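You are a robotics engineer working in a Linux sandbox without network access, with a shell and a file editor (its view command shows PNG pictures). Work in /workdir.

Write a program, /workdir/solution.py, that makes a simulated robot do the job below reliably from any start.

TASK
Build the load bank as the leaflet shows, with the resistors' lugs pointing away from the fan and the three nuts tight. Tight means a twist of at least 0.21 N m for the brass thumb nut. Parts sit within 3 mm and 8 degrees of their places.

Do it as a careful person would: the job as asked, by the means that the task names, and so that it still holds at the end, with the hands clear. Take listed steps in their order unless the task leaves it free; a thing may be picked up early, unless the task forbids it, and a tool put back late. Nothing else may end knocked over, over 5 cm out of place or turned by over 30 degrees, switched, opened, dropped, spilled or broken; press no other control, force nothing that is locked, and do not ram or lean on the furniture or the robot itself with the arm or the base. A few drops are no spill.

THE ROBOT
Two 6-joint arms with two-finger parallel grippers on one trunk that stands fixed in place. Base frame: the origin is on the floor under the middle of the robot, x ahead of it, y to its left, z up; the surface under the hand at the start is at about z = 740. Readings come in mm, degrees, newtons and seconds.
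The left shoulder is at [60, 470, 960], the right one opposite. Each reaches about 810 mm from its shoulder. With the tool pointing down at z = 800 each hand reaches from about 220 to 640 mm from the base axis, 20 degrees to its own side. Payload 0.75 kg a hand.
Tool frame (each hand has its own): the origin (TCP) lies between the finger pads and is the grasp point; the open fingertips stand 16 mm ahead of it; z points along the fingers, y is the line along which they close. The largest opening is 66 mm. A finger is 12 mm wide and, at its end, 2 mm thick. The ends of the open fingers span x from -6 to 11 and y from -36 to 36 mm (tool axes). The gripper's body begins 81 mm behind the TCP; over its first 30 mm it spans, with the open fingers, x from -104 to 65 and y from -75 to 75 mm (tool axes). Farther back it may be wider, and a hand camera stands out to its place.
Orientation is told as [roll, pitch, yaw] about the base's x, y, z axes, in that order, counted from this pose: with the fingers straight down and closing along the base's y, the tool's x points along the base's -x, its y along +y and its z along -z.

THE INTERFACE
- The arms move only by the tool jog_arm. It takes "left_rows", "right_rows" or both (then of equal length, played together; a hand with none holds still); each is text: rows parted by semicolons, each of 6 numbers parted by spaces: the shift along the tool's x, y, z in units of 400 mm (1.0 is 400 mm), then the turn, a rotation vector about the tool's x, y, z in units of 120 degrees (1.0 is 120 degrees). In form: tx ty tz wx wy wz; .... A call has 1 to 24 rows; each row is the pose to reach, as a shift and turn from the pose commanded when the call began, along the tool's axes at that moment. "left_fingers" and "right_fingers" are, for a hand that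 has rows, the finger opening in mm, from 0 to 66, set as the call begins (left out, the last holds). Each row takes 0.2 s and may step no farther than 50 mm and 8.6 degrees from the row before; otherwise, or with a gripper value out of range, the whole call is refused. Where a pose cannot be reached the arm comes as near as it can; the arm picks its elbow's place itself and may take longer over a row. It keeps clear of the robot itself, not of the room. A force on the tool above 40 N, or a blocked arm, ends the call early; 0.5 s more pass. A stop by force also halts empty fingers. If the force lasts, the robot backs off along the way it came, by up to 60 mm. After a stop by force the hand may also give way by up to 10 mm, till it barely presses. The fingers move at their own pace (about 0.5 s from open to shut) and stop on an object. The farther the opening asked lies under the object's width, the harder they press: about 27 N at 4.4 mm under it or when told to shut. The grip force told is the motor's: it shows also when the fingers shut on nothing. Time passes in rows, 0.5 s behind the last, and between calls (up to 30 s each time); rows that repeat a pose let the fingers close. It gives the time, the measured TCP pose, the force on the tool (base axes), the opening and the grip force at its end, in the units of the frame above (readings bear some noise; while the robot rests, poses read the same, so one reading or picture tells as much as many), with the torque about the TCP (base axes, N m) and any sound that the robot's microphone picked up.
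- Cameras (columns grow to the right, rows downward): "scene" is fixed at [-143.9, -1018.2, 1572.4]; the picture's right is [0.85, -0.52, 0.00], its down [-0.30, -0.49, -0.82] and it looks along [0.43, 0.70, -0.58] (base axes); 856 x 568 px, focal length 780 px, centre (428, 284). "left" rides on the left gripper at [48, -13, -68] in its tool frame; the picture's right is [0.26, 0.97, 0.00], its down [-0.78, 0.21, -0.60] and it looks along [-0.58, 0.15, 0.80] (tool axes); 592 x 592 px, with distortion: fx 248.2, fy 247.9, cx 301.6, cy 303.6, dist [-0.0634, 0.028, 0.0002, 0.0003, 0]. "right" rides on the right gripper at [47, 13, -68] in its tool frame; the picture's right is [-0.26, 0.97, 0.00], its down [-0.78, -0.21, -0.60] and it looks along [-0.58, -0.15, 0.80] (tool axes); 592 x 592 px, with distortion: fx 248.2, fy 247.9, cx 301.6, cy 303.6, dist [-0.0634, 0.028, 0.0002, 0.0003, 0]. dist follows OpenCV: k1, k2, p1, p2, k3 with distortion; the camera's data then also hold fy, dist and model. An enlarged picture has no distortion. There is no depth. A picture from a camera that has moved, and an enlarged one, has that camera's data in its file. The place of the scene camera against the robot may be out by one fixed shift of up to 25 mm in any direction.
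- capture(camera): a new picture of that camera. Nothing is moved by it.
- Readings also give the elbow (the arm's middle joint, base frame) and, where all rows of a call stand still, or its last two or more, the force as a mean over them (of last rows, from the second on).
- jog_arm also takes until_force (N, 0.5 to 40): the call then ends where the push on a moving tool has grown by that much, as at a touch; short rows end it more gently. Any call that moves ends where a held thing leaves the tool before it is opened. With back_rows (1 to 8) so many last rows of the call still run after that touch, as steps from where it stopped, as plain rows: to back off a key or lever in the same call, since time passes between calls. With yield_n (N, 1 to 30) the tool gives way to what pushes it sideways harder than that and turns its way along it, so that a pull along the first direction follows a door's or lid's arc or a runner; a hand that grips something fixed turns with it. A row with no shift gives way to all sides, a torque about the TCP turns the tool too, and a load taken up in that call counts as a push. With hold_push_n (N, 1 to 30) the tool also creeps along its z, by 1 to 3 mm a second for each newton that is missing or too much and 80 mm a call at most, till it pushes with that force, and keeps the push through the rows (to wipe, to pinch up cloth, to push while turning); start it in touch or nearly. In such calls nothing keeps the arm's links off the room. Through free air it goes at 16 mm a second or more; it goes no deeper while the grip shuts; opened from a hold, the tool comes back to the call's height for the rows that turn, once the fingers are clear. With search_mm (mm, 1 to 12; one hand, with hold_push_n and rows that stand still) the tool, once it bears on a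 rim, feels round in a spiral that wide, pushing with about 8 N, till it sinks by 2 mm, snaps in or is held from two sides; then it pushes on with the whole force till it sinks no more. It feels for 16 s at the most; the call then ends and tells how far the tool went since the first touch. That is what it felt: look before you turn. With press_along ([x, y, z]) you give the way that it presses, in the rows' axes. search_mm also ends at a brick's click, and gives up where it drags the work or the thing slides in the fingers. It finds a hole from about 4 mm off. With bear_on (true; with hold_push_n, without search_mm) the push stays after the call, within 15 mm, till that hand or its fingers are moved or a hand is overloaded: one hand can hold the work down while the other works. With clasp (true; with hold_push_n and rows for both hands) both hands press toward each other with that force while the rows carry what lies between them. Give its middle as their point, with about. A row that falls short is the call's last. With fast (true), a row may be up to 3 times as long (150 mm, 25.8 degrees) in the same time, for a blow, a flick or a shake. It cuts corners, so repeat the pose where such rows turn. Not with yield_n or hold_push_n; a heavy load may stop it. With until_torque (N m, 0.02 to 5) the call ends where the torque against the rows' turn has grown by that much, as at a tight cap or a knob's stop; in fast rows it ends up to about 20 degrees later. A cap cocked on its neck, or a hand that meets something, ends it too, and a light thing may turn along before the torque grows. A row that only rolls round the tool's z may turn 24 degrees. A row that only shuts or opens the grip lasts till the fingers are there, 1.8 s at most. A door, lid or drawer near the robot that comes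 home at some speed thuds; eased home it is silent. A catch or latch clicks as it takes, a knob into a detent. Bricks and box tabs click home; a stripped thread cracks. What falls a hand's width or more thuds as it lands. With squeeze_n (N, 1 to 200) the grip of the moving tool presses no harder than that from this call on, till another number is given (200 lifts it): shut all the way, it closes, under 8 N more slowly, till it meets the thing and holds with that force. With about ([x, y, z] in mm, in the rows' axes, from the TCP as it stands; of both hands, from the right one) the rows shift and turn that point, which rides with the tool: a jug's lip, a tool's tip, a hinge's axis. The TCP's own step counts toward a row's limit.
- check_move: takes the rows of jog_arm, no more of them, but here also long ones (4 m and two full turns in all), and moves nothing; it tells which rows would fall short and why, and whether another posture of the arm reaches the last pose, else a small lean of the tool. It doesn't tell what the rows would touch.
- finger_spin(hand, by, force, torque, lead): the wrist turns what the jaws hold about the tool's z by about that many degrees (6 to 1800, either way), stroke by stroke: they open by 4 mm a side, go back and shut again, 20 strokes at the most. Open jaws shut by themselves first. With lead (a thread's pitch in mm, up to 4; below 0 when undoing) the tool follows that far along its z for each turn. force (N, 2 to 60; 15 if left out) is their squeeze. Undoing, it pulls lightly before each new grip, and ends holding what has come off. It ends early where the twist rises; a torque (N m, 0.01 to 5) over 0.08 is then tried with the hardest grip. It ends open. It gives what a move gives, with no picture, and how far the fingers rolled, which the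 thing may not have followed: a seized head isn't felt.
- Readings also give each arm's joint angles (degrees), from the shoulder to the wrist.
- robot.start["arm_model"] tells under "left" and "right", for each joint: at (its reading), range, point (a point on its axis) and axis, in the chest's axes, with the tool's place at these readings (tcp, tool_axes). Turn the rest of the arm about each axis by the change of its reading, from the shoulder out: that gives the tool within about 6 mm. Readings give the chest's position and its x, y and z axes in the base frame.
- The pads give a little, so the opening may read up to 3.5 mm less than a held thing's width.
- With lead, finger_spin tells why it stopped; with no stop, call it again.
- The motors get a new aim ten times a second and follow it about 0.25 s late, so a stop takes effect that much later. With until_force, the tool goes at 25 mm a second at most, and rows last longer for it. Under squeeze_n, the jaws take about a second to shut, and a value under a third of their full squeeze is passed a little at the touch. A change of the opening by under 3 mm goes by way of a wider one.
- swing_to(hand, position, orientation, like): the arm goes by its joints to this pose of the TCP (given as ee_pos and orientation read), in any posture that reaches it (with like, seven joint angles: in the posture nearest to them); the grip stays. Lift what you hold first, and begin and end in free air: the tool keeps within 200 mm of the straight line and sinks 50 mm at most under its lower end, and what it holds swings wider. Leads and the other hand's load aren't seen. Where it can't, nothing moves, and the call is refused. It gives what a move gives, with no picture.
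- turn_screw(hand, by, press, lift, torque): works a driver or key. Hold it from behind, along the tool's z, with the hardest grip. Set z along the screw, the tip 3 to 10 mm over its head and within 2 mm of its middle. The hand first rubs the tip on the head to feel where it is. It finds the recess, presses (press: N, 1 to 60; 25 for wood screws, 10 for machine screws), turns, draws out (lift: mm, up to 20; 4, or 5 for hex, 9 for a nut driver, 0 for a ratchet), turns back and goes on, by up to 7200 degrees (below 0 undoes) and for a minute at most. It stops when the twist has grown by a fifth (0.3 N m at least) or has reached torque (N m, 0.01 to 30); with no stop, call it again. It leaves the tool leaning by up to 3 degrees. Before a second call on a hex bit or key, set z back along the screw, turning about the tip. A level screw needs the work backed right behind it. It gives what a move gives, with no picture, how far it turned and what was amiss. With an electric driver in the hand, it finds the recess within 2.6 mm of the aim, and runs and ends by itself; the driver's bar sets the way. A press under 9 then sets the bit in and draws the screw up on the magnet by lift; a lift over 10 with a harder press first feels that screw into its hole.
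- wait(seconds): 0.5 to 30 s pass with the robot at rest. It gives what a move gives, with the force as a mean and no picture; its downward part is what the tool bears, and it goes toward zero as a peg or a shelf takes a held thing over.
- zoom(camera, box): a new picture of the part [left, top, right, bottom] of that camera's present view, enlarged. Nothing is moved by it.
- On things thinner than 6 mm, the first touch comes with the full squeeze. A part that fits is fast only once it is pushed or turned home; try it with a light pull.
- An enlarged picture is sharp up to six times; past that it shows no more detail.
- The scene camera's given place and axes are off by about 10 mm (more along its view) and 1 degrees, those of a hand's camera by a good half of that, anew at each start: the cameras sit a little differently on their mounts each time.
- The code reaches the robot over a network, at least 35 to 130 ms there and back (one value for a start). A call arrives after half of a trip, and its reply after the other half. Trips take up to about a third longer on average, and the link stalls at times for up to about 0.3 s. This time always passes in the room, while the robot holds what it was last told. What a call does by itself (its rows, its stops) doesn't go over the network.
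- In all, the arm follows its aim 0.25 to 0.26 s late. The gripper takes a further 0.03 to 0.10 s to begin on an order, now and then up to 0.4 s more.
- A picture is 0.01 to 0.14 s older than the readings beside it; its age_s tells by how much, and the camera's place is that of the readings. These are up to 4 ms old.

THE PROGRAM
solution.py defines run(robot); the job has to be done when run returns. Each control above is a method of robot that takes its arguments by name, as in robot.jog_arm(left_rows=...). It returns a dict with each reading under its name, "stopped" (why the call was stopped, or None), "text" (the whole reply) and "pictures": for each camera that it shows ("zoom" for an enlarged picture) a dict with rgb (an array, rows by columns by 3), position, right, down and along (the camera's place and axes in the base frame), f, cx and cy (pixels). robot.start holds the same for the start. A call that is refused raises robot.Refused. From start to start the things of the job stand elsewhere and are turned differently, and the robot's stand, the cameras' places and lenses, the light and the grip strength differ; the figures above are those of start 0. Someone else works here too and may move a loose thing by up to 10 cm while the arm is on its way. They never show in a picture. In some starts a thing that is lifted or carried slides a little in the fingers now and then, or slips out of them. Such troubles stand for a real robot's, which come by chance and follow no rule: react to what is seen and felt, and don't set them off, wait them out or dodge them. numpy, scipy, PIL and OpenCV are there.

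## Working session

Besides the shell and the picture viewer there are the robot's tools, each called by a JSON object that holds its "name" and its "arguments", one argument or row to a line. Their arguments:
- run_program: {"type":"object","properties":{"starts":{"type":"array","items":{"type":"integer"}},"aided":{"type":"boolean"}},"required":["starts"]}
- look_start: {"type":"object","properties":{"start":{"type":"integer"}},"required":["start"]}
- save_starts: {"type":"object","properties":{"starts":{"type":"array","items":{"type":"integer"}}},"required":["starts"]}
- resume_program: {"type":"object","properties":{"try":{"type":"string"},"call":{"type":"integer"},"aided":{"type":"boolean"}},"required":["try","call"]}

Start 0 reads:
clock: 0.0
left_ee_pos: [329.7, 131.7, 1044.8]
left_orientation: [0.6, 0.4, -0.1]
left_force: [0.2, 0.0, 0.0]
left_wrist_torque: [0.0, 0.01, 0.0]
left_width: 65.9
left_gripper_force: 0.0
left_joint angles: [51.5, 15.0, 0.0, 73.0, 0.0, 92.7, 51.3]
left_elbow: [142.7, 361.5, 1234.0]
right_ee_pos: [330.4, -127.7, 1034.2]
right_orientation: [-0.5, 0.3, 0.1]
right_force: [0.8, 0.0, -0.2]
right_wrist_torque: [-0.06, 0.0, 0.01]
right_width: 66.0
right_gripper_force: 0.1
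right_joint angles: [51.7, 15.7, 0.0, 74.1, 0.0, 90.9, 51.6]
right_elbow: [145.7, -361.3, 1232.8]
chest position: [0.1, 0.1, 960.0]
chest axes: [[1.0, -0.0004, 0.0], [0.0004, 1.0, 0.0], [0.0, 0.0, 1.0]]
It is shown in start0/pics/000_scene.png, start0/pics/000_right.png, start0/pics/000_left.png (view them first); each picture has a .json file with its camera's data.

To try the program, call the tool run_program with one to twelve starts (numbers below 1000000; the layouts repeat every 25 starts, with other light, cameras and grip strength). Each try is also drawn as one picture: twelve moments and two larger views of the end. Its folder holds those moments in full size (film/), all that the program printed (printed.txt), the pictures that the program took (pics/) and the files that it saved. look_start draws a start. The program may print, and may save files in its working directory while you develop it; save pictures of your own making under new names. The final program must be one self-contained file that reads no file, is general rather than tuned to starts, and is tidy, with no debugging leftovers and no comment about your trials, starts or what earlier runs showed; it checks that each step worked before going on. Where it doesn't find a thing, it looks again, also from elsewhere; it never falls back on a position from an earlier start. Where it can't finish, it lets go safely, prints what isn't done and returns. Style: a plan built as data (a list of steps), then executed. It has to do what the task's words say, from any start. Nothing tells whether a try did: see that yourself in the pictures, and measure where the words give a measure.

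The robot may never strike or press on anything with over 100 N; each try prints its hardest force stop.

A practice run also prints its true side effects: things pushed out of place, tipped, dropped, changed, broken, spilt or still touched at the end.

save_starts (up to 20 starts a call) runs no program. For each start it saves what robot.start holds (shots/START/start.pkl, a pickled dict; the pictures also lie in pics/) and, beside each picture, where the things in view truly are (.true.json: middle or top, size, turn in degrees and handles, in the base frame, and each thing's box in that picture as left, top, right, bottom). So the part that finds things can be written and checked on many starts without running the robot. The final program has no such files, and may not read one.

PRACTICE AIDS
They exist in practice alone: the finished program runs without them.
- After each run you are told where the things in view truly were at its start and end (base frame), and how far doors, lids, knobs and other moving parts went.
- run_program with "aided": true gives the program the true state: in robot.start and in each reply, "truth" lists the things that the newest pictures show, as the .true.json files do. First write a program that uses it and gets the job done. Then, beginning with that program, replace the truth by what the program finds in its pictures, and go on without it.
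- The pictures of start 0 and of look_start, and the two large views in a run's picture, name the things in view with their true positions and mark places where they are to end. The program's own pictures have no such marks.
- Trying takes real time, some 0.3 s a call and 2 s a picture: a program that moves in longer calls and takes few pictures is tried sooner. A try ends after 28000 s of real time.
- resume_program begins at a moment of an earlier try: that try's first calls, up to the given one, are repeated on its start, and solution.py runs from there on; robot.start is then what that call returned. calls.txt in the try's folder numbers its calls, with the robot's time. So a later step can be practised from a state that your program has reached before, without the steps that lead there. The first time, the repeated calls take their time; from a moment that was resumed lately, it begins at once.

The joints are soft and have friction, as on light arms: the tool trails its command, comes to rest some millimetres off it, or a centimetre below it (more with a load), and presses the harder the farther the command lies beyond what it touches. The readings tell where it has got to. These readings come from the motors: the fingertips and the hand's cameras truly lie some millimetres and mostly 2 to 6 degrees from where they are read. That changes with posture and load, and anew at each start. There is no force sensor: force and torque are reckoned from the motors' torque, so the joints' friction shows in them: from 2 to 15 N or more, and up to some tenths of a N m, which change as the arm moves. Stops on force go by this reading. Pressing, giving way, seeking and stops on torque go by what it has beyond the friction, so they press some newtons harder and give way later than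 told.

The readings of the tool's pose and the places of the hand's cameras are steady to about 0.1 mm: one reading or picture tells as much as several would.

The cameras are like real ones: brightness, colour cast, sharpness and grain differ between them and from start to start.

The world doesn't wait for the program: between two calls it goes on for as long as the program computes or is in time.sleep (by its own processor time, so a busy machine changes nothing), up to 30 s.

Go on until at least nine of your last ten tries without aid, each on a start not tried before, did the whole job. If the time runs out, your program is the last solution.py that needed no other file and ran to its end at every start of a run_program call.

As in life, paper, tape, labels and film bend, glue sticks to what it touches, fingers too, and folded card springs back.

```bash
cd /workdir; ls -laR . | head -50; for f in start0/pics/*.json; do echo $f; cat $f; echo; done; nproc; free -g; python3 -V; pip list 2>/dev/null
```

```text
.:
total 16
drwxr-xr-x  4 agent agent 4096 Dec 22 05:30 .
drwxr-xr-x 22 root  root  4096 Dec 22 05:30 ..
drwxr-xr-x  2 agent agent 4096 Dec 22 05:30 pics
drwxr-xr-x  3 agent agent 4096 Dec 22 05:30 start0

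./pics:
total 8
drwxr-xr-x 2 agent agent 4096 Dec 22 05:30 .
drwxr-xr-x 4 agent agent 4096 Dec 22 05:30 ..

./start0:
total 12
drwxr-xr-x 3 agent agent 4096 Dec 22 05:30 .
drwxr-xr-x 4 agent agent 4096 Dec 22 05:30 ..
drwxr-xr-x 2 agent agent 4096 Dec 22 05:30 pics

./start0/pics:
total 1512
drwxr-xr-x 2 agent agent   4096 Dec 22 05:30 .
drwxr-xr-x 3 agent agent   4096 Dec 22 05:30 ..
-rw-r--r-- 1 agent agent    273 Jan  1  1970 000_left.json
-rw-r--r-- 1 agent agent 431704 Jan  1  1970 000_left.png
-rw-r--r-- 1 agent agent    275 Jan  1  1970 000_right.json
-rw-r--r-- 1 agent agent 428244 Jan  1  1970 000_right.png
-rw-r--r-- 1 agent agent    197 Jan  1  1970 000_scene.json
-rw-r--r-- 1 agent agent 661193 Jan  1  1970 000_scene.png
start0/pics/000_left.json
{"position": [282.0, 118.3, 1113.0], "right": [-0.2547, 0.9669, 0.0114], "down": [0.7799, 0.1984, 0.5935], "along": [0.5716, 0.1601, -0.8048], "f": 248.2, "cx": 301.6, "cy": 303.6, "fy": 247.9, "dist": [-0.0634, 0.028, 0.0002, 0.0003, 0], "model": "radial", "age_s": 0.086}
start0/pics/000_right.json
{"position": [283.5, -114.9, 1101.8], "right": [0.2542, 0.9671, -0.0102], "down": [0.7796, -0.1986, 0.594], "along": [0.5725, -0.1589, -0.8044], "f": 248.2, "cx": 301.6, "cy": 303.6, "fy": 247.9, "dist": [-0.0634, 0.028, 0.0002, 0.0003, 0], "model": "radial", "age_s": 0.096}
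start0/pics/000_scene.json
{"position": [-143.9, -1018.2, 1572.4], "right": [0.8532, -0.5216, 0.0], "down": [-0.301, -0.4924, -0.8167], "along": [0.426, 0.6968, -0.5771], "f": 780.3, "cx": 428.0, "cy": 284.0, "age_s": 0.076}
2
               total        used        free      shared  buff/cache   available
Mem:               3           0           3           0           0           3
Swap:              0           0           0
Python 3.13.15
```

View /workdir/start0/pics/000_scene.png

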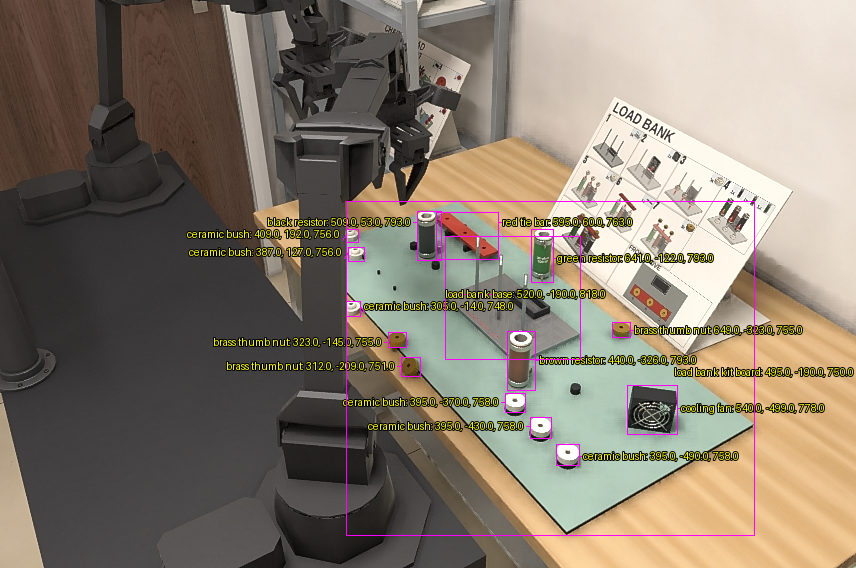

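View /workdir/start0/pics/000_right.png

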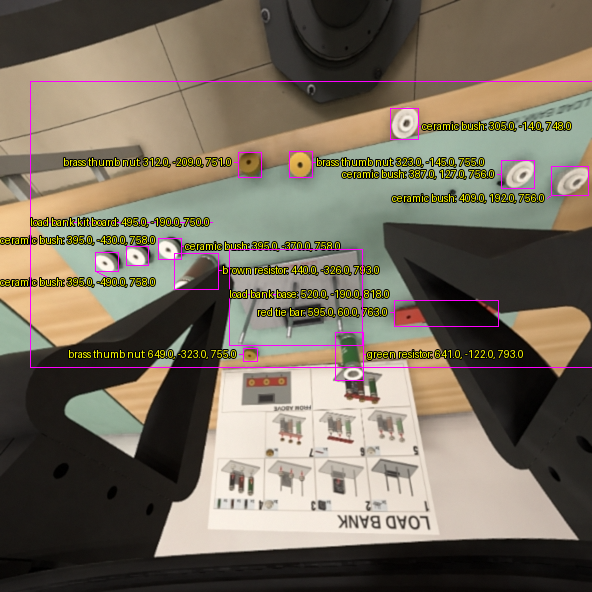

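View /workdir/start0/pics/000_left.png

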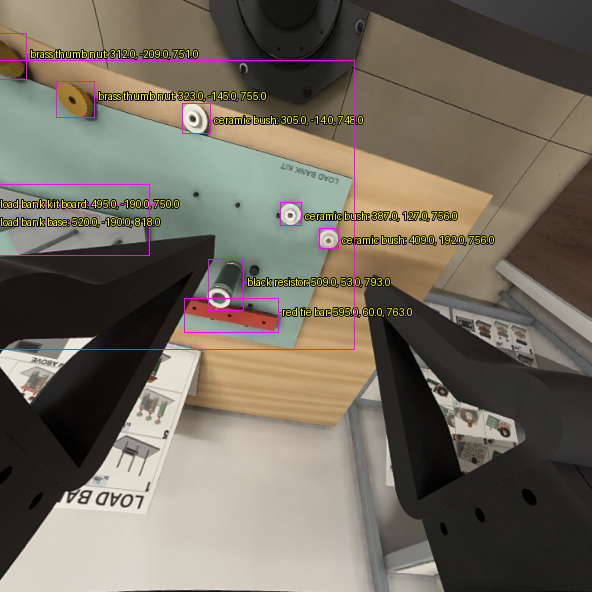

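{"name": "save_starts", "arguments": {
  "starts": [0,1,2,3,4,5,6,7,8,9,10,11,12]
}}

```text
shots/0: start.pkl, pics/000_scene.true.json, pics/000_right.true.json, pics/000_left.true.json
shots/1: start.pkl, pics/000_scene.true.json, pics/000_right.true.json, pics/000_left.true.json
shots/2: start.pkl, pics/000_scene.true.json, pics/000_right.true.json, pics/000_left.true.json
shots/3: start.pkl, pics/000_scene.true.json, pics/000_right.true.json, pics/000_left.true.json
shots/4: start.pkl, pics/000_scene.true.json, pics/000_right.true.json, pics/000_left.true.json
shots/5: start.pkl, pics/000_scene.true.json, pics/000_right.true.json, pics/000_left.true.json
shots/6: start.pkl, pics/000_scene.true.json, pics/000_right.true.json, pics/000_left.true.json
shots/7: start.pkl, pics/000_scene.true.json, pics/000_right.true.json, pics/000_left.true.json
shots/8: start.pkl, pics/000_scene.true.json, pics/000_right.true.json, pics/000_left.true.json
shots/9: start.pkl, pics/000_scene.true.json, pics/000_right.true.json, pics/000_left.true.json
shots/10: start.pkl, pics/000_scene.true.json, pics/000_right.true.json, pics/000_left.true.json
shots/11: start.pkl, pics/000_scene.true.json, pics/000_right.true.json, pics/000_left.true.json
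shots/12: start.pkl, pics/000_scene.true.json, pics/000_right.true.json, pics/000_left.true.json
```

```bash
cd /workdir; cat > solution.py <<'E'
import numpy as np, pickle
from PIL import Image
def run(robot):
    s=robot.start
    for k,v in s.items():
        if k!='pictures': print(k, repr(v))
    print([x for x in dir(robot) if not x.startswith('_')])
    for cam,box in [('scene',[540,90,800,350]),('scene',[560,100,700,240]),('scene',[660,140,800,280]),('scene',[550,160,690,300]),('scene',[600,220,740,360]),('scene',[430,230,590,390]),('scene',[470,320,610,480]),('scene',[600,360,700,460]),('scene',[400,190,580,300]),('right',[200,330,450,560]),('right',[200,220,400,400])]:
        r=robot.zoom(camera=cam,box=box)
        print(r['text'])
        print({k:(v if k!='rgb' else v.shape) for k,v in r['pictures']['zoom'].items()})
E
```

```text
(no output)
```

{"name": "run_program", "arguments": {
  "starts": [0],
  "aided": true
}}

```text
start 0: the program ran to its end; ended at 1 s after 11 calls; force stops 0; side effects: none; picture: runs/002_start0/film.png
truly, at the start (base frame, mm): ceramic bush middle [409.0, 192.0, 756.0], turned 115.0 degrees; ceramic bush middle [395.0, -370.0, 758.0], turned 180.0 degrees; green resistor middle [641.0, -122.0, 793.0], turned -34.0 degrees; ceramic bush middle [387.0, 127.0, 756.0], turned 71.0 degrees; ceramic bush middle [395.0, -430.0, 758.0], turned 180.0 degrees; brown resistor middle [440.0, -326.0, 793.0], turned 95.0 degrees; ceramic bush middle [305.0, -14.0, 748.0], turned -118.0 degrees; ceramic bush middle [395.0, -490.0, 758.0], turned 180.0 degrees; black resistor middle [509.0, 53.0, 793.0], turned 82.0 degrees; red tie bar middle [595.0, 60.0, 763.0], turned -90.0 degrees; cooling fan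 middle [540.0, -499.0, 778.0], turned 136.0 degrees; brass thumb nut middle [323.0, -145.0, 755.0], turned -117.0 degrees; brass thumb nut middle [312.0, -209.0, 751.0], turned -108.0 degrees; brass thumb nut middle [649.0, -323.0, 755.0], turned -18.0 degrees; load bank kit board middle [495.0, -190.0, 750.0], turned -90.0 degrees; load bank base middle [520.0, -190.0, 818.0], turned -90.0 degrees
truly, at the end (base frame, mm): ceramic bush middle [409.0, 192.0, 756.0], turned 115.0 degrees; ceramic bush middle [395.0, -370.0, 758.0], turned 180.0 degrees; green resistor middle [641.0, -122.0, 793.0], turned -34.0 degrees; ceramic bush middle [387.0, 127.0, 756.0], turned 71.0 degrees; ceramic bush middle [395.0, -430.0, 758.0], turned 180.0 degrees; brown resistor middle [440.0, -326.0, 793.0], turned 95.0 degrees; ceramic bush middle [305.0, -14.0, 748.0], turned -118.0 degrees; ceramic bush middle [395.0, -490.0, 758.0], turned 180.0 degrees; black resistor middle [509.0, 53.0, 793.0], turned 82.0 degrees; red tie bar middle [595.0, 60.0, 763.0], turned -90.0 degrees; cooling fan middle [540.0, -499.0, 778.0], turned 136.0 degrees; brass thumb nut middle [323.0, -145.0, 755.0], turned -117.0 degrees; brass thumb nut middle [312.0, -209.0, 751.0], turned -108.0 degrees; brass thumb nut middle [649.0, -323.0, 755.0], turned -18.0 degrees; load bank kit board middle [495.0, -190.0, 750.0], turned -90.0 degrees; load bank base middle [520.0, -190.0, 818.0], turned -90.0 degrees
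7.3, 'cy': 584.2, 'age_s': 0.096, 'rgb': (568, 856, 3)}
4.06 times; it has an f, cx and cy of its own
{'position': array([ -143.9, -1018.2,  1572.4]), 'right': array([ 0.8532, -0.5216,  0.    ]), 'down': array([-0.301 , -0.4924, -0.8167]), 'along': array([ 0.426 ,  0.6968, -0.5771]), 'f': 3165.7, 'cx': -351.0, 'cy': 503.1, 'age_s': 0.072, 'rgb': (568, 856, 3)}
4.06 times; it has an f, cx and cy of its own
{'position': array([ -143.9, -1018.2,  1572.4]), 'right': array([ 0.8532, -0.5216,  0.    ]), 'down': array([-0.301 , -0.4924, -0.8167]), 'along': array([ 0.426 ,  0.6968, -0.5771]), 'f': 3165.7, 'cx': -553.8, 'cy': 259.7, 'age_s': 0.082, 'rgb': (568, 856, 3)}
3.55 times; it has an f, cx and cy of its own
{'position': array([ -143.9, -1018.2,  1572.4]), 'right': array([ 0.8532, -0.5216,  0.    ]), 'down': array([-0.301 , -0.4924, -0.8167]), 'along': array([ 0.426 ,  0.6968, -0.5771]), 'f': 2770.0, 'cx': 136.9, 'cy': 191.7, 'age_s': 0.092, 'rgb': (568, 856, 3)}
3.55 times; it has an f, cx and cy of its own
{'position': array([ -143.9, -1018.2,  1572.4]), 'right': array([ 0.8532, -0.5216,  0.    ]), 'down': array([-0.301 , -0.4924, -0.8167]), 'along': array([ 0.426 ,  0.6968, -0.5771]), 'f': 2770.0, 'cx': 30.4, 'cy': -127.8, 'age_s': 0.102, 'rgb': (568, 856, 3)}
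5.68 times; it has an f, cx and cy of its own
{'position': array([ -143.9, -1018.2,  1572.4]), 'right': array([ 0.8532, -0.5216,  0.    ]), 'down': array([-0.301 , -0.4924, -0.8167]), 'along': array([ 0.426 ,  0.6968, -0.5771]), 'f': 4432.0, 'cx': -833.0, 'cy': -431.7, 'age_s': 0.102, 'rgb': (568, 856, 3)}
4.76 times; it has an f, cx and cy of its own
{'position': array([ -143.9, -1018.2,  1572.4]), 'right': array([ 0.8532, -0.5216,  0.    ]), 'down': array([-0.301 , -0.4924, -0.8167]), 'along': array([ 0.426 ,  0.6968, -0.5771]), 'f': 3710.7, 'cx': 133.2, 'cy': 469.5, 'age_s': 0.079, 'rgb': (568, 856, 3)}
2.29 times; it has an f, cx and cy of its own
{'position': array([ 283.4, -114.9, 1102. ]), 'right': array([ 0.2538,  0.9672, -0.0111]), 'down': array([ 0.7804, -0.1979,  0.5931]), 'along': array([ 0.5715, -0.1592, -0.8051]), 'f': 568.8, 'cx': 241.3, 'cy': -39.3, 'age_s': 0.098, 'rgb': (592, 592, 3)}
2.91 times; it has an f, cx and cy of its own
{'position': array([ 283.4, -114.9, 1102. ]), 'right': array([ 0.2538,  0.9672, -0.0111]), 'down': array([ 0.7804, -0.198 ,  0.5931]), 'along': array([ 0.5715, -0.1592, -0.8051]), 'f': 722.2, 'cx': 300.9, 'cy': 276.8, 'age_s': 0.098, 'rgb': (592, 592, 3)}
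```

```bash
cd /workdir; ls -R runs/002_start0; head -c 9000 runs/002_start0/printed.txt; cat shots/0/pics/000_scene.true.json
```

```text
runs/002_start0:
calls.txt
film
film.png
pics
printed.txt
solution.py

runs/002_start0/film:
00_0s.png
01_0s.png
02_0s.png
03_0s.png
04_0s.png
05_0s.png
06_1s.png
07_1s.png
08_1s.png
09_1s.png
10_1s.png
11_1s.png

runs/002_start0/pics:
000_left.json
000_left.png
000_right.json
000_right.png
000_scene.json
000_scene.png
001_zoom.json
001_zoom.png
002_zoom.json
002_zoom.png
003_zoom.json
003_zoom.png
004_zoom.json
004_zoom.png
005_zoom.json
005_zoom.png
006_zoom.json
006_zoom.png
007_zoom.json
007_zoom.png
008_zoom.json
008_zoom.png
009_zoom.json
009_zoom.png
010_zoom.json
010_zoom.png
011_zoom.json
011_zoom.png
stopped None
text 'clock: 0.0\nleft_ee_pos: [329.7, 131.7, 1044.8]\nleft_orientation: [0.6, 0.4, -0.1]\nleft_force: [0.2, 0.0, 0.0]\nleft_wrist_torque: [0.0, 0.01, 0.0]\nleft_width: 65.9\nleft_gripper_force: 0.0\nleft_joint angles: [51.5, 15.0, 0.0, 73.0, 0.0, 92.7, 51.3]\nleft_elbow: [142.7, 361.5, 1234.0]\nright_ee_pos: [330.4, -127.7, 1034.2]\nright_orientation: [-0.5, 0.3, 0.1]\nright_force: [0.8, 0.0, -0.2]\nright_wrist_torque: [-0.06, 0.0, 0.01]\nright_width: 66.0\nright_gripper_force: 0.1\nright_joint angles: [51.7, 15.7, 0.0, 74.1, 0.0, 90.9, 51.6]\nright_elbow: [145.7, -361.3, 1232.8]\nchest position: [0.1, 0.1, 960.0]\nchest axes: [[1.0, -0.0004, 0.0], [0.0004, 1.0, 0.0], [0.0, 0.0, 1.0]]'
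clock 0.0
left_ee_pos [329.7, 131.7, 1044.8]
left_orientation [0.6, 0.4, -0.1]
left_force [0.2, 0.0, 0.0]
left_wrist_torque [0.0, 0.01, 0.0]
left_width 65.9
left_gripper_force 0.0
left_joint angles [51.5, 15.0, 0.0, 73.0, 0.0, 92.7, 51.3]
left_elbow [142.7, 361.5, 1234.0]
right_ee_pos [330.4, -127.7, 1034.2]
right_orientation [-0.5, 0.3, 0.1]
right_force [0.8, 0.0, -0.2]
right_wrist_torque [-0.06, 0.0, 0.01]
right_width 66.0
right_gripper_force 0.1
right_joint angles [51.7, 15.7, 0.0, 74.1, 0.0, 90.9, 51.6]
right_elbow [145.7, -361.3, 1232.8]
chest position [0.1, 0.1, 960.0]
chest axes [[1.0, -0.0004, 0.0], [0.0004, 1.0, 0.0], [0.0, 0.0, 1.0]]
truth [{'name': 'ceramic bush', 'centre': [409.0, 192.0, 756.0], 'size': [30.0, 30.0, 17.0], 'yaw': 115.0, 'tilt': 0, 'foot_top_z': [748.0, 765.0]}, {'name': 'ceramic bush', 'centre': [395.0, -370.0, 758.0], 'size': [30.0, 30.0, 17.0], 'yaw': 180.0, 'tilt': 180, 'foot_top_z': [750.0, 767.0]}, {'name': 'green resistor', 'centre': [641.0, -122.0, 793.0], 'size': [32.0, 45.0, 90.0], 'yaw': -34.0, 'tilt': 0, 'foot_top_z': [748.0, 838.0]}, {'name': 'ceramic bush', 'centre': [387.0, 127.0, 756.0], 'size': [30.0, 30.0, 17.0], 'yaw': 71.0, 'tilt': 0, 'foot_top_z': [748.0, 765.0]}, {'name': 'ceramic bush', 'centre': [395.0, -430.0, 758.0], 'size': [30.0, 30.0, 17.0], 'yaw': 180.0, 'tilt': 180, 'foot_top_z': [750.0, 767.0]}, {'name': 'brown resistor', 'centre': [440.0, -326.0, 793.0], 'size': [32.0, 45.0, 90.0], 'yaw': 95.0, 'tilt': 0, 'foot_top_z': [748.0, 838.0]}, {'name': 'ceramic bush', 'centre': [305.0, -14.0, 748.0], 'size': [30.0, 30.0, 17.0], 'yaw': -118.0, 'tilt': 0, 'foot_top_z': [740.0, 757.0]}, {'name': 'ceramic bush', 'centre': [395.0, -490.0, 758.0], 'size': [30.0, 30.0, 17.0], 'yaw': 180.0, 'tilt': 180, 'foot_top_z': [750.0, 767.0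]}, {'name': 'black resistor', 'centre': [509.0, 53.0, 793.0], 'size': [32.0, 45.0, 90.0], 'yaw': 82.0, 'tilt': 0, 'foot_top_z': [748.0, 838.0]}, {'name': 'red tie bar', 'centre': [595.0, 60.0, 763.0], 'size': [176.0, 34.0, 6.0], 'yaw': -90.0, 'tilt': 0, 'foot_top_z': [760.0, 766.0]}, {'name': 'cooling fan', 'centre': [540.0, -499.0, 778.0], 'size': [60.0, 25.0, 60.0], 'yaw': 136.0, 'tilt': 0, 'foot_top_z': [748.0, 808.0]}, {'name': 'brass thumb nut', 'centre': [323.0, -145.0, 755.0], 'size': [28.0, 28.0, 15.0], 'yaw': -117.0, 'tilt': 0, 'foot_top_z': [748.0, 763.0]}, {'name': 'brass thumb nut', 'centre': [312.0, -209.0, 751.0], 'size': [28.0, 28.0, 15.0], 'yaw': -108.0, 'tilt': 40, 'foot_top_z': [733.0, 768.0]}, {'name': 'brass thumb nut', 'centre': [649.0, -323.0, 755.0], 'size': [28.0, 28.0, 15.0], 'yaw': -18.0, 'tilt': 0, 'foot_top_z': [748.0, 763.0]}, {'name': 'load bank kit board', 'centre': [495.0, -190.0, 750.0], 'size': [780.0, 350.0, 20.0], 'yaw': -90.0, 'tilt': 0, 'foot_top_z': [740.0, 760.0]}, {'name': 'load bank base', 'centre': [520.0, -190.0, 818.0], 'size': [210.0, 130.0, 140.0], 'yaw': -90.0, 'tilt': 0, 'foot_top_z': [748.0, 888.0]}]
arm_model {'left': {'at': [51.49, 15.04, 0.01, 73.02, -0.04, 92.69, 51.35], 'range': [[-175.0, 175.0], [-104.0, 70.0], [0.0, 0.0], [2.0, 178.0], [-175.0, 175.0], [-105.0, 126.0], [-175.0, 175.0]], 'point': [[60.0, 470.0, -48.0], [60.0, 470.0, 0.0], [60.0, 470.0, 0.0], [144.3, 364.1, 274.3], [268.8, 207.7, 281.1], [331.0, 129.5, 284.4], [330.2, 130.6, 179.7]], 'axis': [[0.0, 0.0, -1.0], [0.7825, 0.6227, 0.0], [0.0, 0.0, 0.0], [0.7825, 0.6227, 0.0], [-0.6224, 0.782, -0.0339], [0.7824, 0.6227, 0.0006], [0.0077, -0.0106, 0.9999]], 'slides': [False, False, False, False, False, False, False], 'tcp': [329.5, 131.6, 84.7], 'tool_axes':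 [[-1.0, 0.0016, 0.0069], [0.0016, 0.9999, 0.0106], [-0.0069, 0.0106, -0.9999]]}, 'right': {'at': [51.71, 15.7, 0.0, 74.05, 0.01, 90.86, 51.56], 'range': [[-175.0, 175.0], [-104.0, 70.0], [0.0, 0.0], [2.0, 178.0], [-175.0, 175.0], [-105.0, 126.0], [-175.0, 175.0]], 'point': [[60.0, -470.0, -48.1], [60.0, -470.0, 0.0], [60.0, -470.0, 0.0], [145.8, -361.3, 272.7], [269.8, -204.3, 273.6], [331.7, -125.8, 274.0], [331.0, -126.7, 169.2]], 'axis': [[0.0, 0.0, 1.0], [-0.7849, 0.6196, 0.0], [0.0, 0.0, 0.0], [-0.7849, 0.6196, 0.0], [0.6196, 0.7849, 0.0043], [-0.7849, 0.6196, 0.0002], [-0.0068, -0.0082, -0.9999]], 'slides': [False, False, False, False, False, False, False], 'tcp': [330.4, -127.5, 74.2], 'tool_axes': [[-1.0, -0.0017, 0.006], [-0.0018, 1.0, -0.0082], [-0.006, -0.0082, -0.9999]]}}
['Refused', 'start']
2.18 times; it has an f, cx and cy of its own
{'position': array([ -143.9, -1018.2,  1572.4]), 'right': array([ 0.8532, -0.5216,  0.    ]), 'down': array([-0.301 , -0.4924, -0.8167]), 'along': array([ 0.426 ,  0.6968, -0.5771]), 'f': 1704.6, 'cx': -79.0, 'cy': 423.8, 'age_s': 0.073, 'rgb': (568, 856, 3)}
4.06 times; it has an f, cx and cy of its own
{'position': array([ -143.9, -1018.2,  1572.4]), 'right': array([ 0.8532, -0.5216,  0.    ]), 'down': array([-0.301 , -0.4924, -0.8167]), 'along': array([ 0.426 ,  0.6968, -0.5771]), 'f': 3165.7, 'cx': -391.5, 'cy': 746.5, 'age_s': 0.096, 'rgb': (568, 856, 3)}
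4.06 times; it has an f, cx and cy of its own
{'position': array([ -143.9, -1018.2,  1572.4]), 'right': array([ 0.8532, -0.5216,  0.    ]), 'down': array([-0.301 , -0.4924, -0.8167]), 'along': array([ 0.426 ,  0.6968, -0.5771]), 'f': 3165.7, 'cx': -797.3, 'cy': 584.2, 'age_s': 0.096, 'rgb': (568, 856, 3)}
4.06 times; it has an f, cx and cy of its own
{'position': array([ -143.9, -1018.2,  1572.4]), 'right': array([ 0.8532, -0.5216,  0.    ]), 'down': array([-0.301 , -0.4924, -0.8167]), 'along': array([ 0.426 ,  0.6968, -0.5771]), 'f': 3165.7, 'cx': -351.0, 'cy': 503.1, 'age_s': 0.072, 'rgb': (568, 856, 3)}
4.06 times; it has an f, cx and cy of its own
{'position': array([ -143.9, -1018.2,  1572.4]), 'right': array([ 0.8532, -0.5216,  0.    ]), 'down': array([-0.301 , -0.4924, -0.8167]), 'along': array([ 0.426 ,  0.6968, -0.5771]), 'f': 3165.7, 'cx': -553.8, 'cy': 259.7, 'age_s': 0.082, 'rgb': (568, 856, 3)}
3.55 times; it has an f, cx and cy of its own
{'position': array([ -143.9, -1018.2,  1572.4]), 'right': array([ 0.8532, -0.5216,  0.    ]), 'down': array([-0.301 , -0.4924, -0.8167]), 'along': array([ 0.426 ,  0.6968, -0.5771]), 'f': 2770.0, 'cx': 136.9, 'cy': 191.7, 'age_s': 0.092, 'rgb': (568, 856, 3)}
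3.55 times; it has an f, cx and cy of its own
{'position': array([ -143.9, -1018.2,  1572.4]), 'right': array([ 0.8532, -0.5216,  0.    ]), 'down': array([-0.301 , -0.4924, -0.8167]), 'along': array([ 0.426 ,  0.6968, -0.5771]), 'f': 2770.0, 'cx': 30.4, 'cy': -127.8, 'age_s': 0.102, 'rgb': (568, 856, 3)}
5.68 times; it has an f, cx and cy of its own
{'position': array([ -143.9, -1018.2,  1572.4]), 'right': array([ 0.8532, -0.5216,  0.    ]), 'down': array([-0.301 , -0.4924, -0.8167]), 'along': array([ 0.426 ,  0.6968, -0.5771]), 'f': 4432.0, 'cx': -833.0, 'cy': -431.7, 'age_s': 0.102, 'rgb': (568, 856, 3)}
4.76 times; it has an f, cx and cy of its own
{'position': array([ -143.9, -1018.2,  1572.4]), 'right': array([ 0.8532, -0.5216,  0.    ]), 'down': array([-0.301 , -0.4924, -0.8167]), 'along': array([ 0.426 ,  0.6968, -0.5771]), 'f': 3710.7, 'cx': 133.2, 'cy': 469.5, 'age_s': 0.079, 'rgb': (568, 856, 3)}
2.29 times; it has an f, cx and cy of its own
{'position': array([ 283.4, -114.9, 1102. ]), 'right': array([ 0.2538,  0.9672, -0.0111]), 'down': array([ 0.7804, -0.1979,  0.5931]), 'along': array([ 0.5715, -0.1592, -0.8051]), 'f': 568.8, 'cx': 241.3, 'cy': -39.3, 'age_s': 0.098, 'rgb': (592, 592, 3)}
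2.91 times; it has an f, cx and cy of its own
{'position': array([ 283.4, -114.9, 1102. ]), 'right': array([ 0.2538,  0.9672, -0.0111]), 'down': array([ 0.7804, -0.198 ,  0.5931]), 'along': array([ 0.5715, -0.1592, -0.8051]), 'f': 722.2, 'cx': 300.9, 'cy': 276.8, 'age_s': 0.098, 'rgb': (592, 592, 3)}
{"time_s": 0.0, "things": [{"name": "ceramic bush", "centre": [409.0, 192.0, 756.0], "size": [30.0, 30.0, 17.0], "yaw": 115.0, "tilt": 0, "foot_top_z": [748.0, 765.0], "box": [346, 229, 358, 242]}, {"name": "ceramic bush", "centre": [395.0, -370.0, 758.0], "size": [30.0, 30.0, 17.0], "yaw": 180.0, "tilt": 180, "foot_top_z": [750.0, 767.0], "box": [505, 393, 525, 412]}, {"name": "green resistor", "centre": [641.0, -122.0, 793.0], "size": [32.0, 45.0, 90.0], "yaw": -34.0, "tilt": 0, "foot_top_z": [748.0, 838.0], "box": [531, 229, 553, 282]}, {"name": "ceramic bush", "centre": [387.0, 127.0, 756.0], "size": [30.0, 30.0, 17.0], "yaw": 71.0, "tilt": 0, "foot_top_z": [748.0, 765.0], "box": [348, 247, 364, 261]}, {"name": "ceramic bush", "centre": [395.0, -430.0, 758.0], "size": [30.0, 30.0, 17.0], "yaw": 180.0, "tilt": 180, "foot_top_z": [750.0, 767.0], "box": [530, 417, 551, 438]}, {"name": "brown resistor", "centre": [440.0, -326.0, 793.0], "size": [32.0, 45.0, 90.0], "yaw": 95.0, "tilt": 0, "foot_top_z": [748.0, 838.0], "box": [507, 331, 535, 390]}, {"name": "ceramic bush", "centre": [305.0, -14.0, 748.0], "size": [30.0, 30.0, 17.0], "yaw": -118.0, "tilt": 0, "foot_top_z": [740.0, 757.0], "box": [346, 301, 360, 316]}, {"name": "ceramic bush", "centre": [395.0, -490.0, 758.0], "size": [30.0, 30.0, 17.0], "yaw": 180.0, "tilt": 180, "foot_top_z": [750.0, 767.0], "box": [556, 444, 579, 465]}, {"name": "black resistor", "centre": [509.0, 53.0, 793.0], "size": [32.0, 45.0, 90.0], "yaw":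 82.0, "tilt": 0, "foot_top_z": [748.0, 838.0], "box": [417, 211, 441, 260]}, {"name": "red tie bar", "centre": [595.0, 60.0, 763.0], "size": [176.0, 34.0, 6.0], "yaw": -90.0, "tilt": 0, "foot_top_z": [760.0, 766.0], "box": [436, 212, 498, 259]}, {"name": "cooling fan", "centre": [540.0, -499.0, 778.0], "size": [60.0, 25.0, 60.0], "yaw": 136.0, "tilt": 0, "foot_top_z": [748.0, 808.0], "box": [627, 385, 677, 434]}, {"name": "brass thumb nut", "centre": [323.0, -145.0, 755.0], "size": [28.0, 28.0, 15.0], "yaw": -117.0, "tilt": 0, "foot_top_z": [748.0, 763.0], "box": [388, 332, 406, 347]}, {"name": "brass thumb nut", "centre": [312.0, -209.0, 751.0], "size": [28.0, 28.0, 15.0], "yaw": -108.0, "tilt": 40, "foot_top_z": [733.0, 768.0], "box": [401, 357, 420, 376]}, {"name": "brass thumb nut", "centre": [649.0, -323.0, 755.0], "size": [28.0, 28.0, 15.0], "yaw": -18.0, "tilt": 0, "foot_top_z": [748.0, 763.0], "box": [612, 322, 630, 337]}, {"name": "load bank kit board", "centre": [495.0, -190.0, 750.0], "size": [780.0, 350.0, 20.0], "yaw": -90.0, "tilt": 0, "foot_top_z": [740.0, 760.0], "box": [346, 201, 754, 535]}, {"name": "load bank base", "centre": [520.0, -190.0, 818.0], "size": [210.0, 130.0, 140.0], "yaw": -90.0, "tilt": 0, "foot_top_z": [748.0, 888.0], "box": [445, 236, 580, 359]}]}
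```

View /workdir/runs/002_start0/pics/001_zoom.png

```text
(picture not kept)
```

View /workdir/runs/002_start0/pics/002_zoom.png

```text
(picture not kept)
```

View /workdir/runs/002_start0/pics/003_zoom.png

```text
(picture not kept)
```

View /workdir/runs/002_start0/pics/005_zoom.png

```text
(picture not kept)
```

View /workdir/runs/002_start0/pics/006_zoom.png

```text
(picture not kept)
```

View /workdir/runs/002_start0/pics/007_zoom.png

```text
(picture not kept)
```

View /workdir/runs/002_start0/pics/010_zoom.png

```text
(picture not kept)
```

View /workdir/runs/002_start0/film.png

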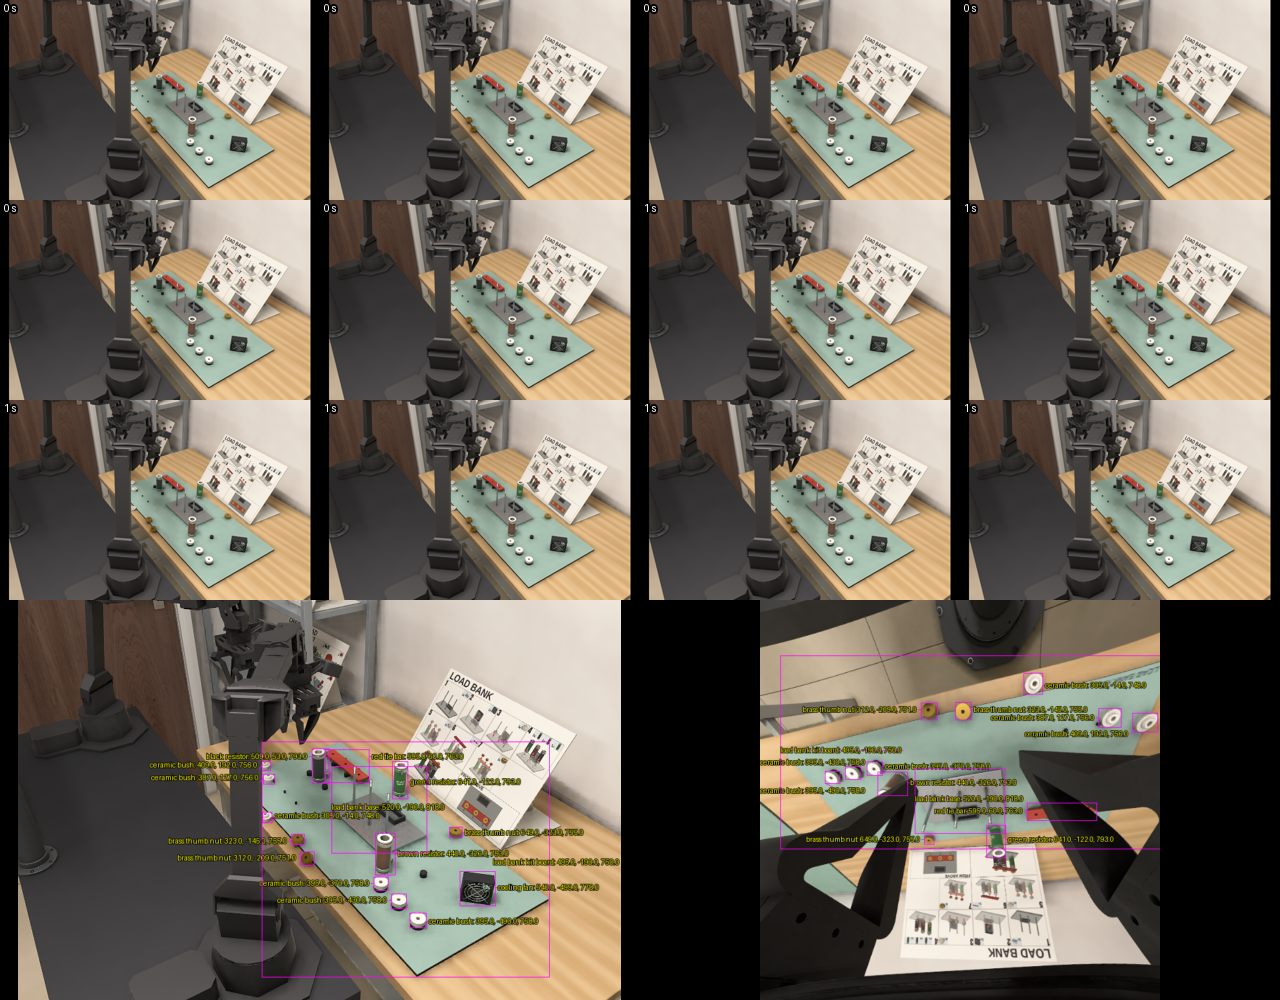

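{"name": "save_starts", "arguments": {
  "starts": [25,26,50]
}}

```text
shots/25: start.pkl, pics/000_scene.true.json, pics/000_right.true.json, pics/000_left.true.json
shots/26: start.pkl, pics/000_scene.true.json, pics/000_right.true.json, pics/000_left.true.json
shots/50: start.pkl, pics/000_scene.true.json, pics/000_right.true.json, pics/000_left.true.json
```

```bash
cd /workdir; cat > show_truth.py <<'E'
import json,sys,glob,pickle
for s in sys.argv[1:]:
    T={}
    for f in glob.glob(f'shots/{s}/pics/*.true.json'):
        for t in json.load(open(f))['things']:
            T[(t['name'],tuple(t['centre']))]=t
    st=pickle.load(open(f'shots/{s}/start.pkl','rb'))
    print('start',s,'chest',st['chest position'],st['chest axes'][0],'L',st['left_ee_pos'],'R',st['right_ee_pos'], 'scene',st['pictures']['scene']['position'])
    print('  '+' | '.join(f"{k[0].replace('ceramic ','').replace('brass thumb ','').replace(' resistor','').replace('load bank ','')} {int(k[1][0])},{int(k[1][1])},{int(k[1][2])} y{int(t['yaw'])}"+(f" T{t['tilt']}" if t['tilt'] else '') for k,t in sorted(T.items())))
E
python3 show_truth.py 0 1 2 3 4 5 6 7 8 9 10 11 12 25 26 50
python3 - <<'E'
from PIL import Image
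ims=[Image.open(f'/workdir/shots/{s}/pics/000_scene.png').crop((300,60,856,568)) for s in [1,2,3,4,5,6]]
W=Image.new('RGB',(556*3,508*2))
for i,im in enumerate(ims): W.paste(im,(556*(i%3),508*(i//3)))
W.save('/workdir/pics/m1.png')
E
```

```text
start 0 chest [0.1, 0.1, 960.0] [1.0, -0.0004, 0.0] L [329.7, 131.7, 1044.8] R [330.4, -127.7, 1034.2] scene [ -143.9 -1018.2  1572.4]
  black 509,53,793 y82 | nut 312,-209,751 y-108 T40 | nut 323,-145,755 y-117 | nut 649,-323,755 y-18 | brown 440,-326,793 y95 | bush 305,-14,748 y-118 | bush 387,127,756 y71 | bush 395,-490,758 y180 T180 | bush 395,-430,758 y180 T180 | bush 395,-370,758 y180 T180 | bush 409,192,756 y115 | cooling fan 540,-499,778 y136 | green 641,-122,793 y-34 | base 520,-190,818 y-90 | kit board 495,-190,750 y-90 | red tie bar 595,60,763 y-90
start 1 chest [-0.2, -0.1, 960.1] [1.0, -0.0004, 0.0] L [365.9, 203.2, 1039.9] R [325.0, -139.8, 1059.5] scene [ 151.4  386.4 1603.8]
  black 495,71,793 y-50 | nut 300,-266,747 y-29 | nut 377,-173,755 y-168 | nut 472,-261,755 y-101 | brown 563,-403,793 y140 | bush 302,-48,748 y-77 | bush 387,298,756 y150 | bush 395,-390,758 y180 T180 | bush 395,-330,758 y180 T180 | bush 395,-270,758 y180 T180 | bush 402,65,756 y110 | cooling fan 619,-67,778 y-93 | green 467,264,793 y-54 | base 520,-90,818 y-90 | kit board 495,-90,750 y-90 | red tie bar 595,160,763 y-90
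start 2 chest [0.0, 0.1, 960.2] [1.0, 0.0, 0.0] L [404.2, 301.4, 990.0] R [350.4, -46.7, 961.4] scene [ 4.0000e-01 -1.1707e+03  1.9385e+03]
  black 336,263,793 y83 | nut 313,31,752 y78 T47 | nut 402,26,755 y-174 | nut 502,-139,755 y-12 | brown 444,-268,793 y8 | bush 304,-83,748 y-160 | bush 327,330,756 y-129 | bush 395,-290,758 y180 T180 | bush 395,-230,758 y180 T180 | bush 395,-170,758 y180 T180 | bush 656,292,756 y36 | cooling fan 549,-254,778 y-90 | green 655,73,793 y-18 | base 520,10,818 y-90 | kit board 495,10,750 y-90 | red tie bar 595,260,763 y-90
start 3 chest [0.0, 0.1, 960.1] [1.0, -0.0004, 0.0] L [327.3, 261.1, 1055.9] R [282.6, -65.8, 1083.0] scene [ 136.4 -879.  1746.6]
  black 605,77,793 y145 | nut 287,-306,755 y-177 | nut 293,46,755 y-26 | nut 608,143,755 y-62 | brown 313,-431,793 y6 | bush 345,-340,758 y180 T180 | bush 345,-280,758 y180 T180 | bush 345,-220,758 y180 T180 | bush 423,322,756 y122 | bush 497,150,756 y179 | bush 596,-52,756 y-128 | cooling fan 599,-217,778 y-63 | green 403,127,793 y-33 | base 470,-40,818 y-90 | kit board 445,-40,750 y-90 | red tie bar 545,210,763 y-90
start 4 chest [-0.0, 0.1, 960.0] [1.0, -0.0004, 0.0] L [390.5, 148.4, 962.4] R [384.3, -164.4, 984.3] scene [ 196.8 -830.7 1341.9]
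  black 350,164,793 y13 | nut 310,-249,751 y52 T30 | nut 351,-172,755 y152 | nut 525,-487,755 y64 | brown 322,-411,793 y-148 | bush 353,-75,756 y-168 | bush 395,-490,758 y180 T180 | bush 395,-430,758 y180 T180 | bush 395,-370,758 y180 T180 | bush 439,10,756 y-3 | bush 541,121,756 y-152 | cooling fan 641,-454,778 y112 | green 526,42,793 y167 | base 520,-190,818 y-90 | kit board 495,-190,750 y-90 | red tie bar 595,60,763 y-90
start 5 chest [0.1, -0.1, 959.8] [1.0, -0.0004, 0.0] L [320.2, 152.1, 1048.4] R [279.0, -78.3, 1048.0] scene [ 243.6 -732.7 1432. ]
  black 607,46,793 y94 | nut 277,54,755 y-167 | nut 499,-435,755 y-9 | nut 601,-230,755 y-125 | brown 308,-260,793 y-115 | bush 319,138,756 y65 | bush 345,-440,758 y180 T180 | bush 345,-380,758 y180 T180 | bush 345,-320,758 y180 T180 | bush 350,197,756 y-105 | bush 494,26,756 y157 | cooling fan 501,-293,778 y-138 | green 407,241,793 y157 | base 470,-140,818 y-90 | kit board 445,-140,750 y-90 | red tie bar 545,110,763 y-90
start 6 chest [0.1, 0.0, 960.0] [1.0, -0.0004, 0.0] L [330.6, 127.7, 1040.3] R [325.5, -139.7, 1025.2] scene [ 268.8 -843.1 1476. ]
  black 428,91,793 y82 | nut 299,-287,754 y84 T90 | nut 390,-118,755 y-70 | nut 657,-188,755 y128 | brown 480,-506,793 y-172 | bush 301,166,748 y158 | bush 392,-31,756 y-128 | bush 395,-440,758 y180 T180 | bush 395,-380,758 y180 T180 | bush 395,-320,758 y180 T180 | bush 643,100,756 y-2 | cooling fan 587,-470,778 y177 | green 630,-119,793 y108 | base 520,-140,818 y-90 | kit board 495,-140,750 y-90 | red tie bar 595,110,763 y-90
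start 7 chest [-0.1, 0.0, 960.0] [1.0, -0.0004, 0.0] L [386.6, 231.3, 1050.1] R [384.8, -162.7, 963.4] scene [  176.3 -1386.2  1829.8]
  black 448,49,793 y-86 | nut 322,-380,755 y-79 | nut 399,-123,755 y29 | nut 609,-246,755 y93 | brown 405,-15,793 y142 | bush 309,185,753 y132 T20 | bush 332,-97,756 y36 | bush 395,-390,758 y180 T180 | bush 395,-330,758 y180 T180 | bush 395,-270,758 y180 T180 | bush 527,94,756 y58 | cooling fan 478,-400,778 y134 | green 643,-25,793 y-28 | base 520,-90,818 y-90 | kit board 495,-90,750 y-90 | red tie bar 595,160,763 y-90
start 8 chest [0.0, 0.1, 960.0] [1.0, -0.0004, 0.0] L [272.1, 100.7, 1059.5] R [392.2, -144.0, 962.6] scene [ 408.1  496.2 1447.3]
  black 333,45,793 y-65 | nut 411,15,755 y78 | nut 422,-58,755 y78 | nut 668,-69,755 y-100 | brown 566,-452,793 y-61 | bush 395,-490,758 y180 T180 | bush 395,-430,758 y180 T180 | bush 395,-370,758 y180 T180 | bush 458,120,756 y46 | bush 516,169,756 y-32 | bush 659,-140,756 y27 | cooling fan 378,-295,778 y-152 | green 400,141,793 y-98 | base 520,-190,818 y-90 | kit board 495,-190,750 y-90 | red tie bar 595,60,763 y-90
start 9 chest [-0.1, -0.1, 959.8] [1.0, -0.0004, 0.0] L [330.2, 127.4, 993.7] R [314.5, -162.7, 1070.1] scene [ -89.5  372.5 1903.5]
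  black 389,120,793 y28 | nut 314,-11,752 y99 T51 | nut 339,212,755 y-76 | nut 499,-466,755 y-34 | brown 389,-521,793 y151 | bush 305,-226,752 y22 T17 | bush 390,-23,756 y63 | bush 395,-440,758 y180 T180 | bush 395,-380,758 y180 T180 | bush 395,-320,758 y180 T180 | bush 452,232,756 y96 | cooling fan 635,-232,778 y107 | green 665,109,793 y2 | base 520,-140,818 y-90 | kit board 495,-140,750 y-90 | red tie bar 595,110,763 y-90
start 10 chest [-0.1, -0.1, 960.0] [1.0, -0.0004, 0.0] L [357.8, 324.2, 1074.9] R [285.8, -49.1, 1045.6] scene [-100.9  658.7 1871.7]
  black 502,374,793 y56 | nut 344,112,755 y12 | nut 347,-106,755 y-178 | nut 651,-85,755 y-131 | brown 330,-342,793 y-100 | bush 306,-41,753 y61 T17 | bush 308,358,753 y-153 T18 | bush 395,-290,758 y180 T180 | bush 395,-230,758 y180 T180 | bush 395,-170,758 y180 T180 | bush 666,284,756 y-12 | cooling fan 547,-318,778 y66 | green 361,48,793 y-38 | base 520,10,818 y-90 | kit board 495,10,750 y-90 | red tie bar 595,260,763 y-90
start 11 chest [0.0, -0.1, 960.1] [1.0, -0.0004, 0.0] L [389.0, 326.2, 988.2] R [348.2, -60.6, 961.6] scene [ 236.9 -740.5 1328.5]
  black 267,357,753 y-176 T90 | nut 263,108,752 y69 T47 | nut 275,2,755 y166 | nut 293,50,755 y-8 | brown 588,-164,793 y-44 | bush 263,-94,754 y69 T26 | bush 320,148,756 y100 | bush 345,-390,758 y180 T180 | bush 345,-330,758 y180 T180 | bush 345,-270,758 y180 T180 | bush 429,247,756 y115 | cooling fan 347,-96,778 y139 | green 349,-174,793 y-30 | base 470,-90,818 y-90 | kit board 445,-90,750 y-90 | red tie bar 545,160,763 y-90
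start 12 chest [-0.1, 0.0, 960.1] [1.0, 0.0, 0.0] L [297.9, 192.4, 1087.6] R [282.2, -66.5, 1061.5] scene [ -11.  -214.7 2082.8]
  black 296,148,793 y-173 | nut 274,82,755 y142 | nut 387,267,755 y-143 | nut 391,127,755 y-74 | brown 298,-22,793 y20 | bush 278,-88,756 y-121 | bush 326,262,756 y111 | bush 345,-390,758 y-180 T180 | bush 345,-330,758 y-180 T180 | bush 345,-270,758 y-180 T180 | bush 383,179,756 y179 | cooling fan 606,-160,778 y-102 | green 439,61,793 y98 | base 470,-90,818 y-90 | kit board 445,-90,750 y-90 | red tie bar 545,160,763 y-90
start 25 chest [-0.1, 0.1, 960.2] [1.0, -0.0004, 0.0] L [336.7, 110.6, 1008.0] R [394.7, -137.9, 963.2] scene [ 258.2 -843.6 1414.7]
  black 509,53,793 y82 | nut 312,-209,751 y-108 T40 | nut 323,-145,755 y-117 | nut 649,-323,755 y-18 | brown 440,-326,793 y95 | bush 305,-14,748 y-118 | bush 387,127,756 y71 | bush 395,-490,758 y180 T180 | bush 395,-430,758 y180 T180 | bush 395,-370,758 y180 T180 | bush 409,192,756 y115 | cooling fan 540,-499,778 y136 | green 641,-122,793 y-34 | base 520,-190,818 y-90 | kit board 495,-190,750 y-90 | red tie bar 595,60,763 y-90
start 26 chest [-0.2, 0.0, 960.0] [1.0, 0.0, 0.0] L [358.6, 215.2, 996.4] R [264.7, -117.1, 1086.0] scene [ 280.7 -596.3 1564.2]
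  black 495,71,793 y-50 | nut 300,-266,747 y-29 | nut 377,-173,755 y-168 | nut 472,-261,755 y-101 | brown 563,-403,793 y140 | bush 302,-48,748 y-77 | bush 387,298,756 y150 | bush 395,-390,758 y180 T180 | bush 395,-330,758 y180 T180 | bush 395,-270,758 y180 T180 | bush 402,65,756 y110 | cooling fan 619,-67,778 y-93 | green 467,264,793 y-54 | base 520,-90,818 y-90 | kit board 495,-90,750 y-90 | red tie bar 595,160,763 y-90
start 50 chest [-0.0, 0.1, 960.0] [1.0, -0.0004, 0.0] L [314.1, 164.7, 1038.2] R [326.6, -136.5, 1032.8] scene [ 254.8 -821.7 1443.1]
  black 509,53,793 y82 | nut 312,-209,751 y-108 T40 | nut 323,-145,755 y-117 | nut 649,-323,755 y-18 | brown 440,-326,793 y95 | bush 305,-14,748 y-118 | bush 387,127,756 y71 | bush 395,-490,758 y180 T180 | bush 395,-430,758 y180 T180 | bush 395,-370,758 y180 T180 | bush 409,192,756 y115 | cooling fan 540,-499,778 y136 | green 641,-122,793 y-34 | base 520,-190,818 y-90 | kit board 495,-190,750 y-90 | red tie bar 595,60,763 y-90
```

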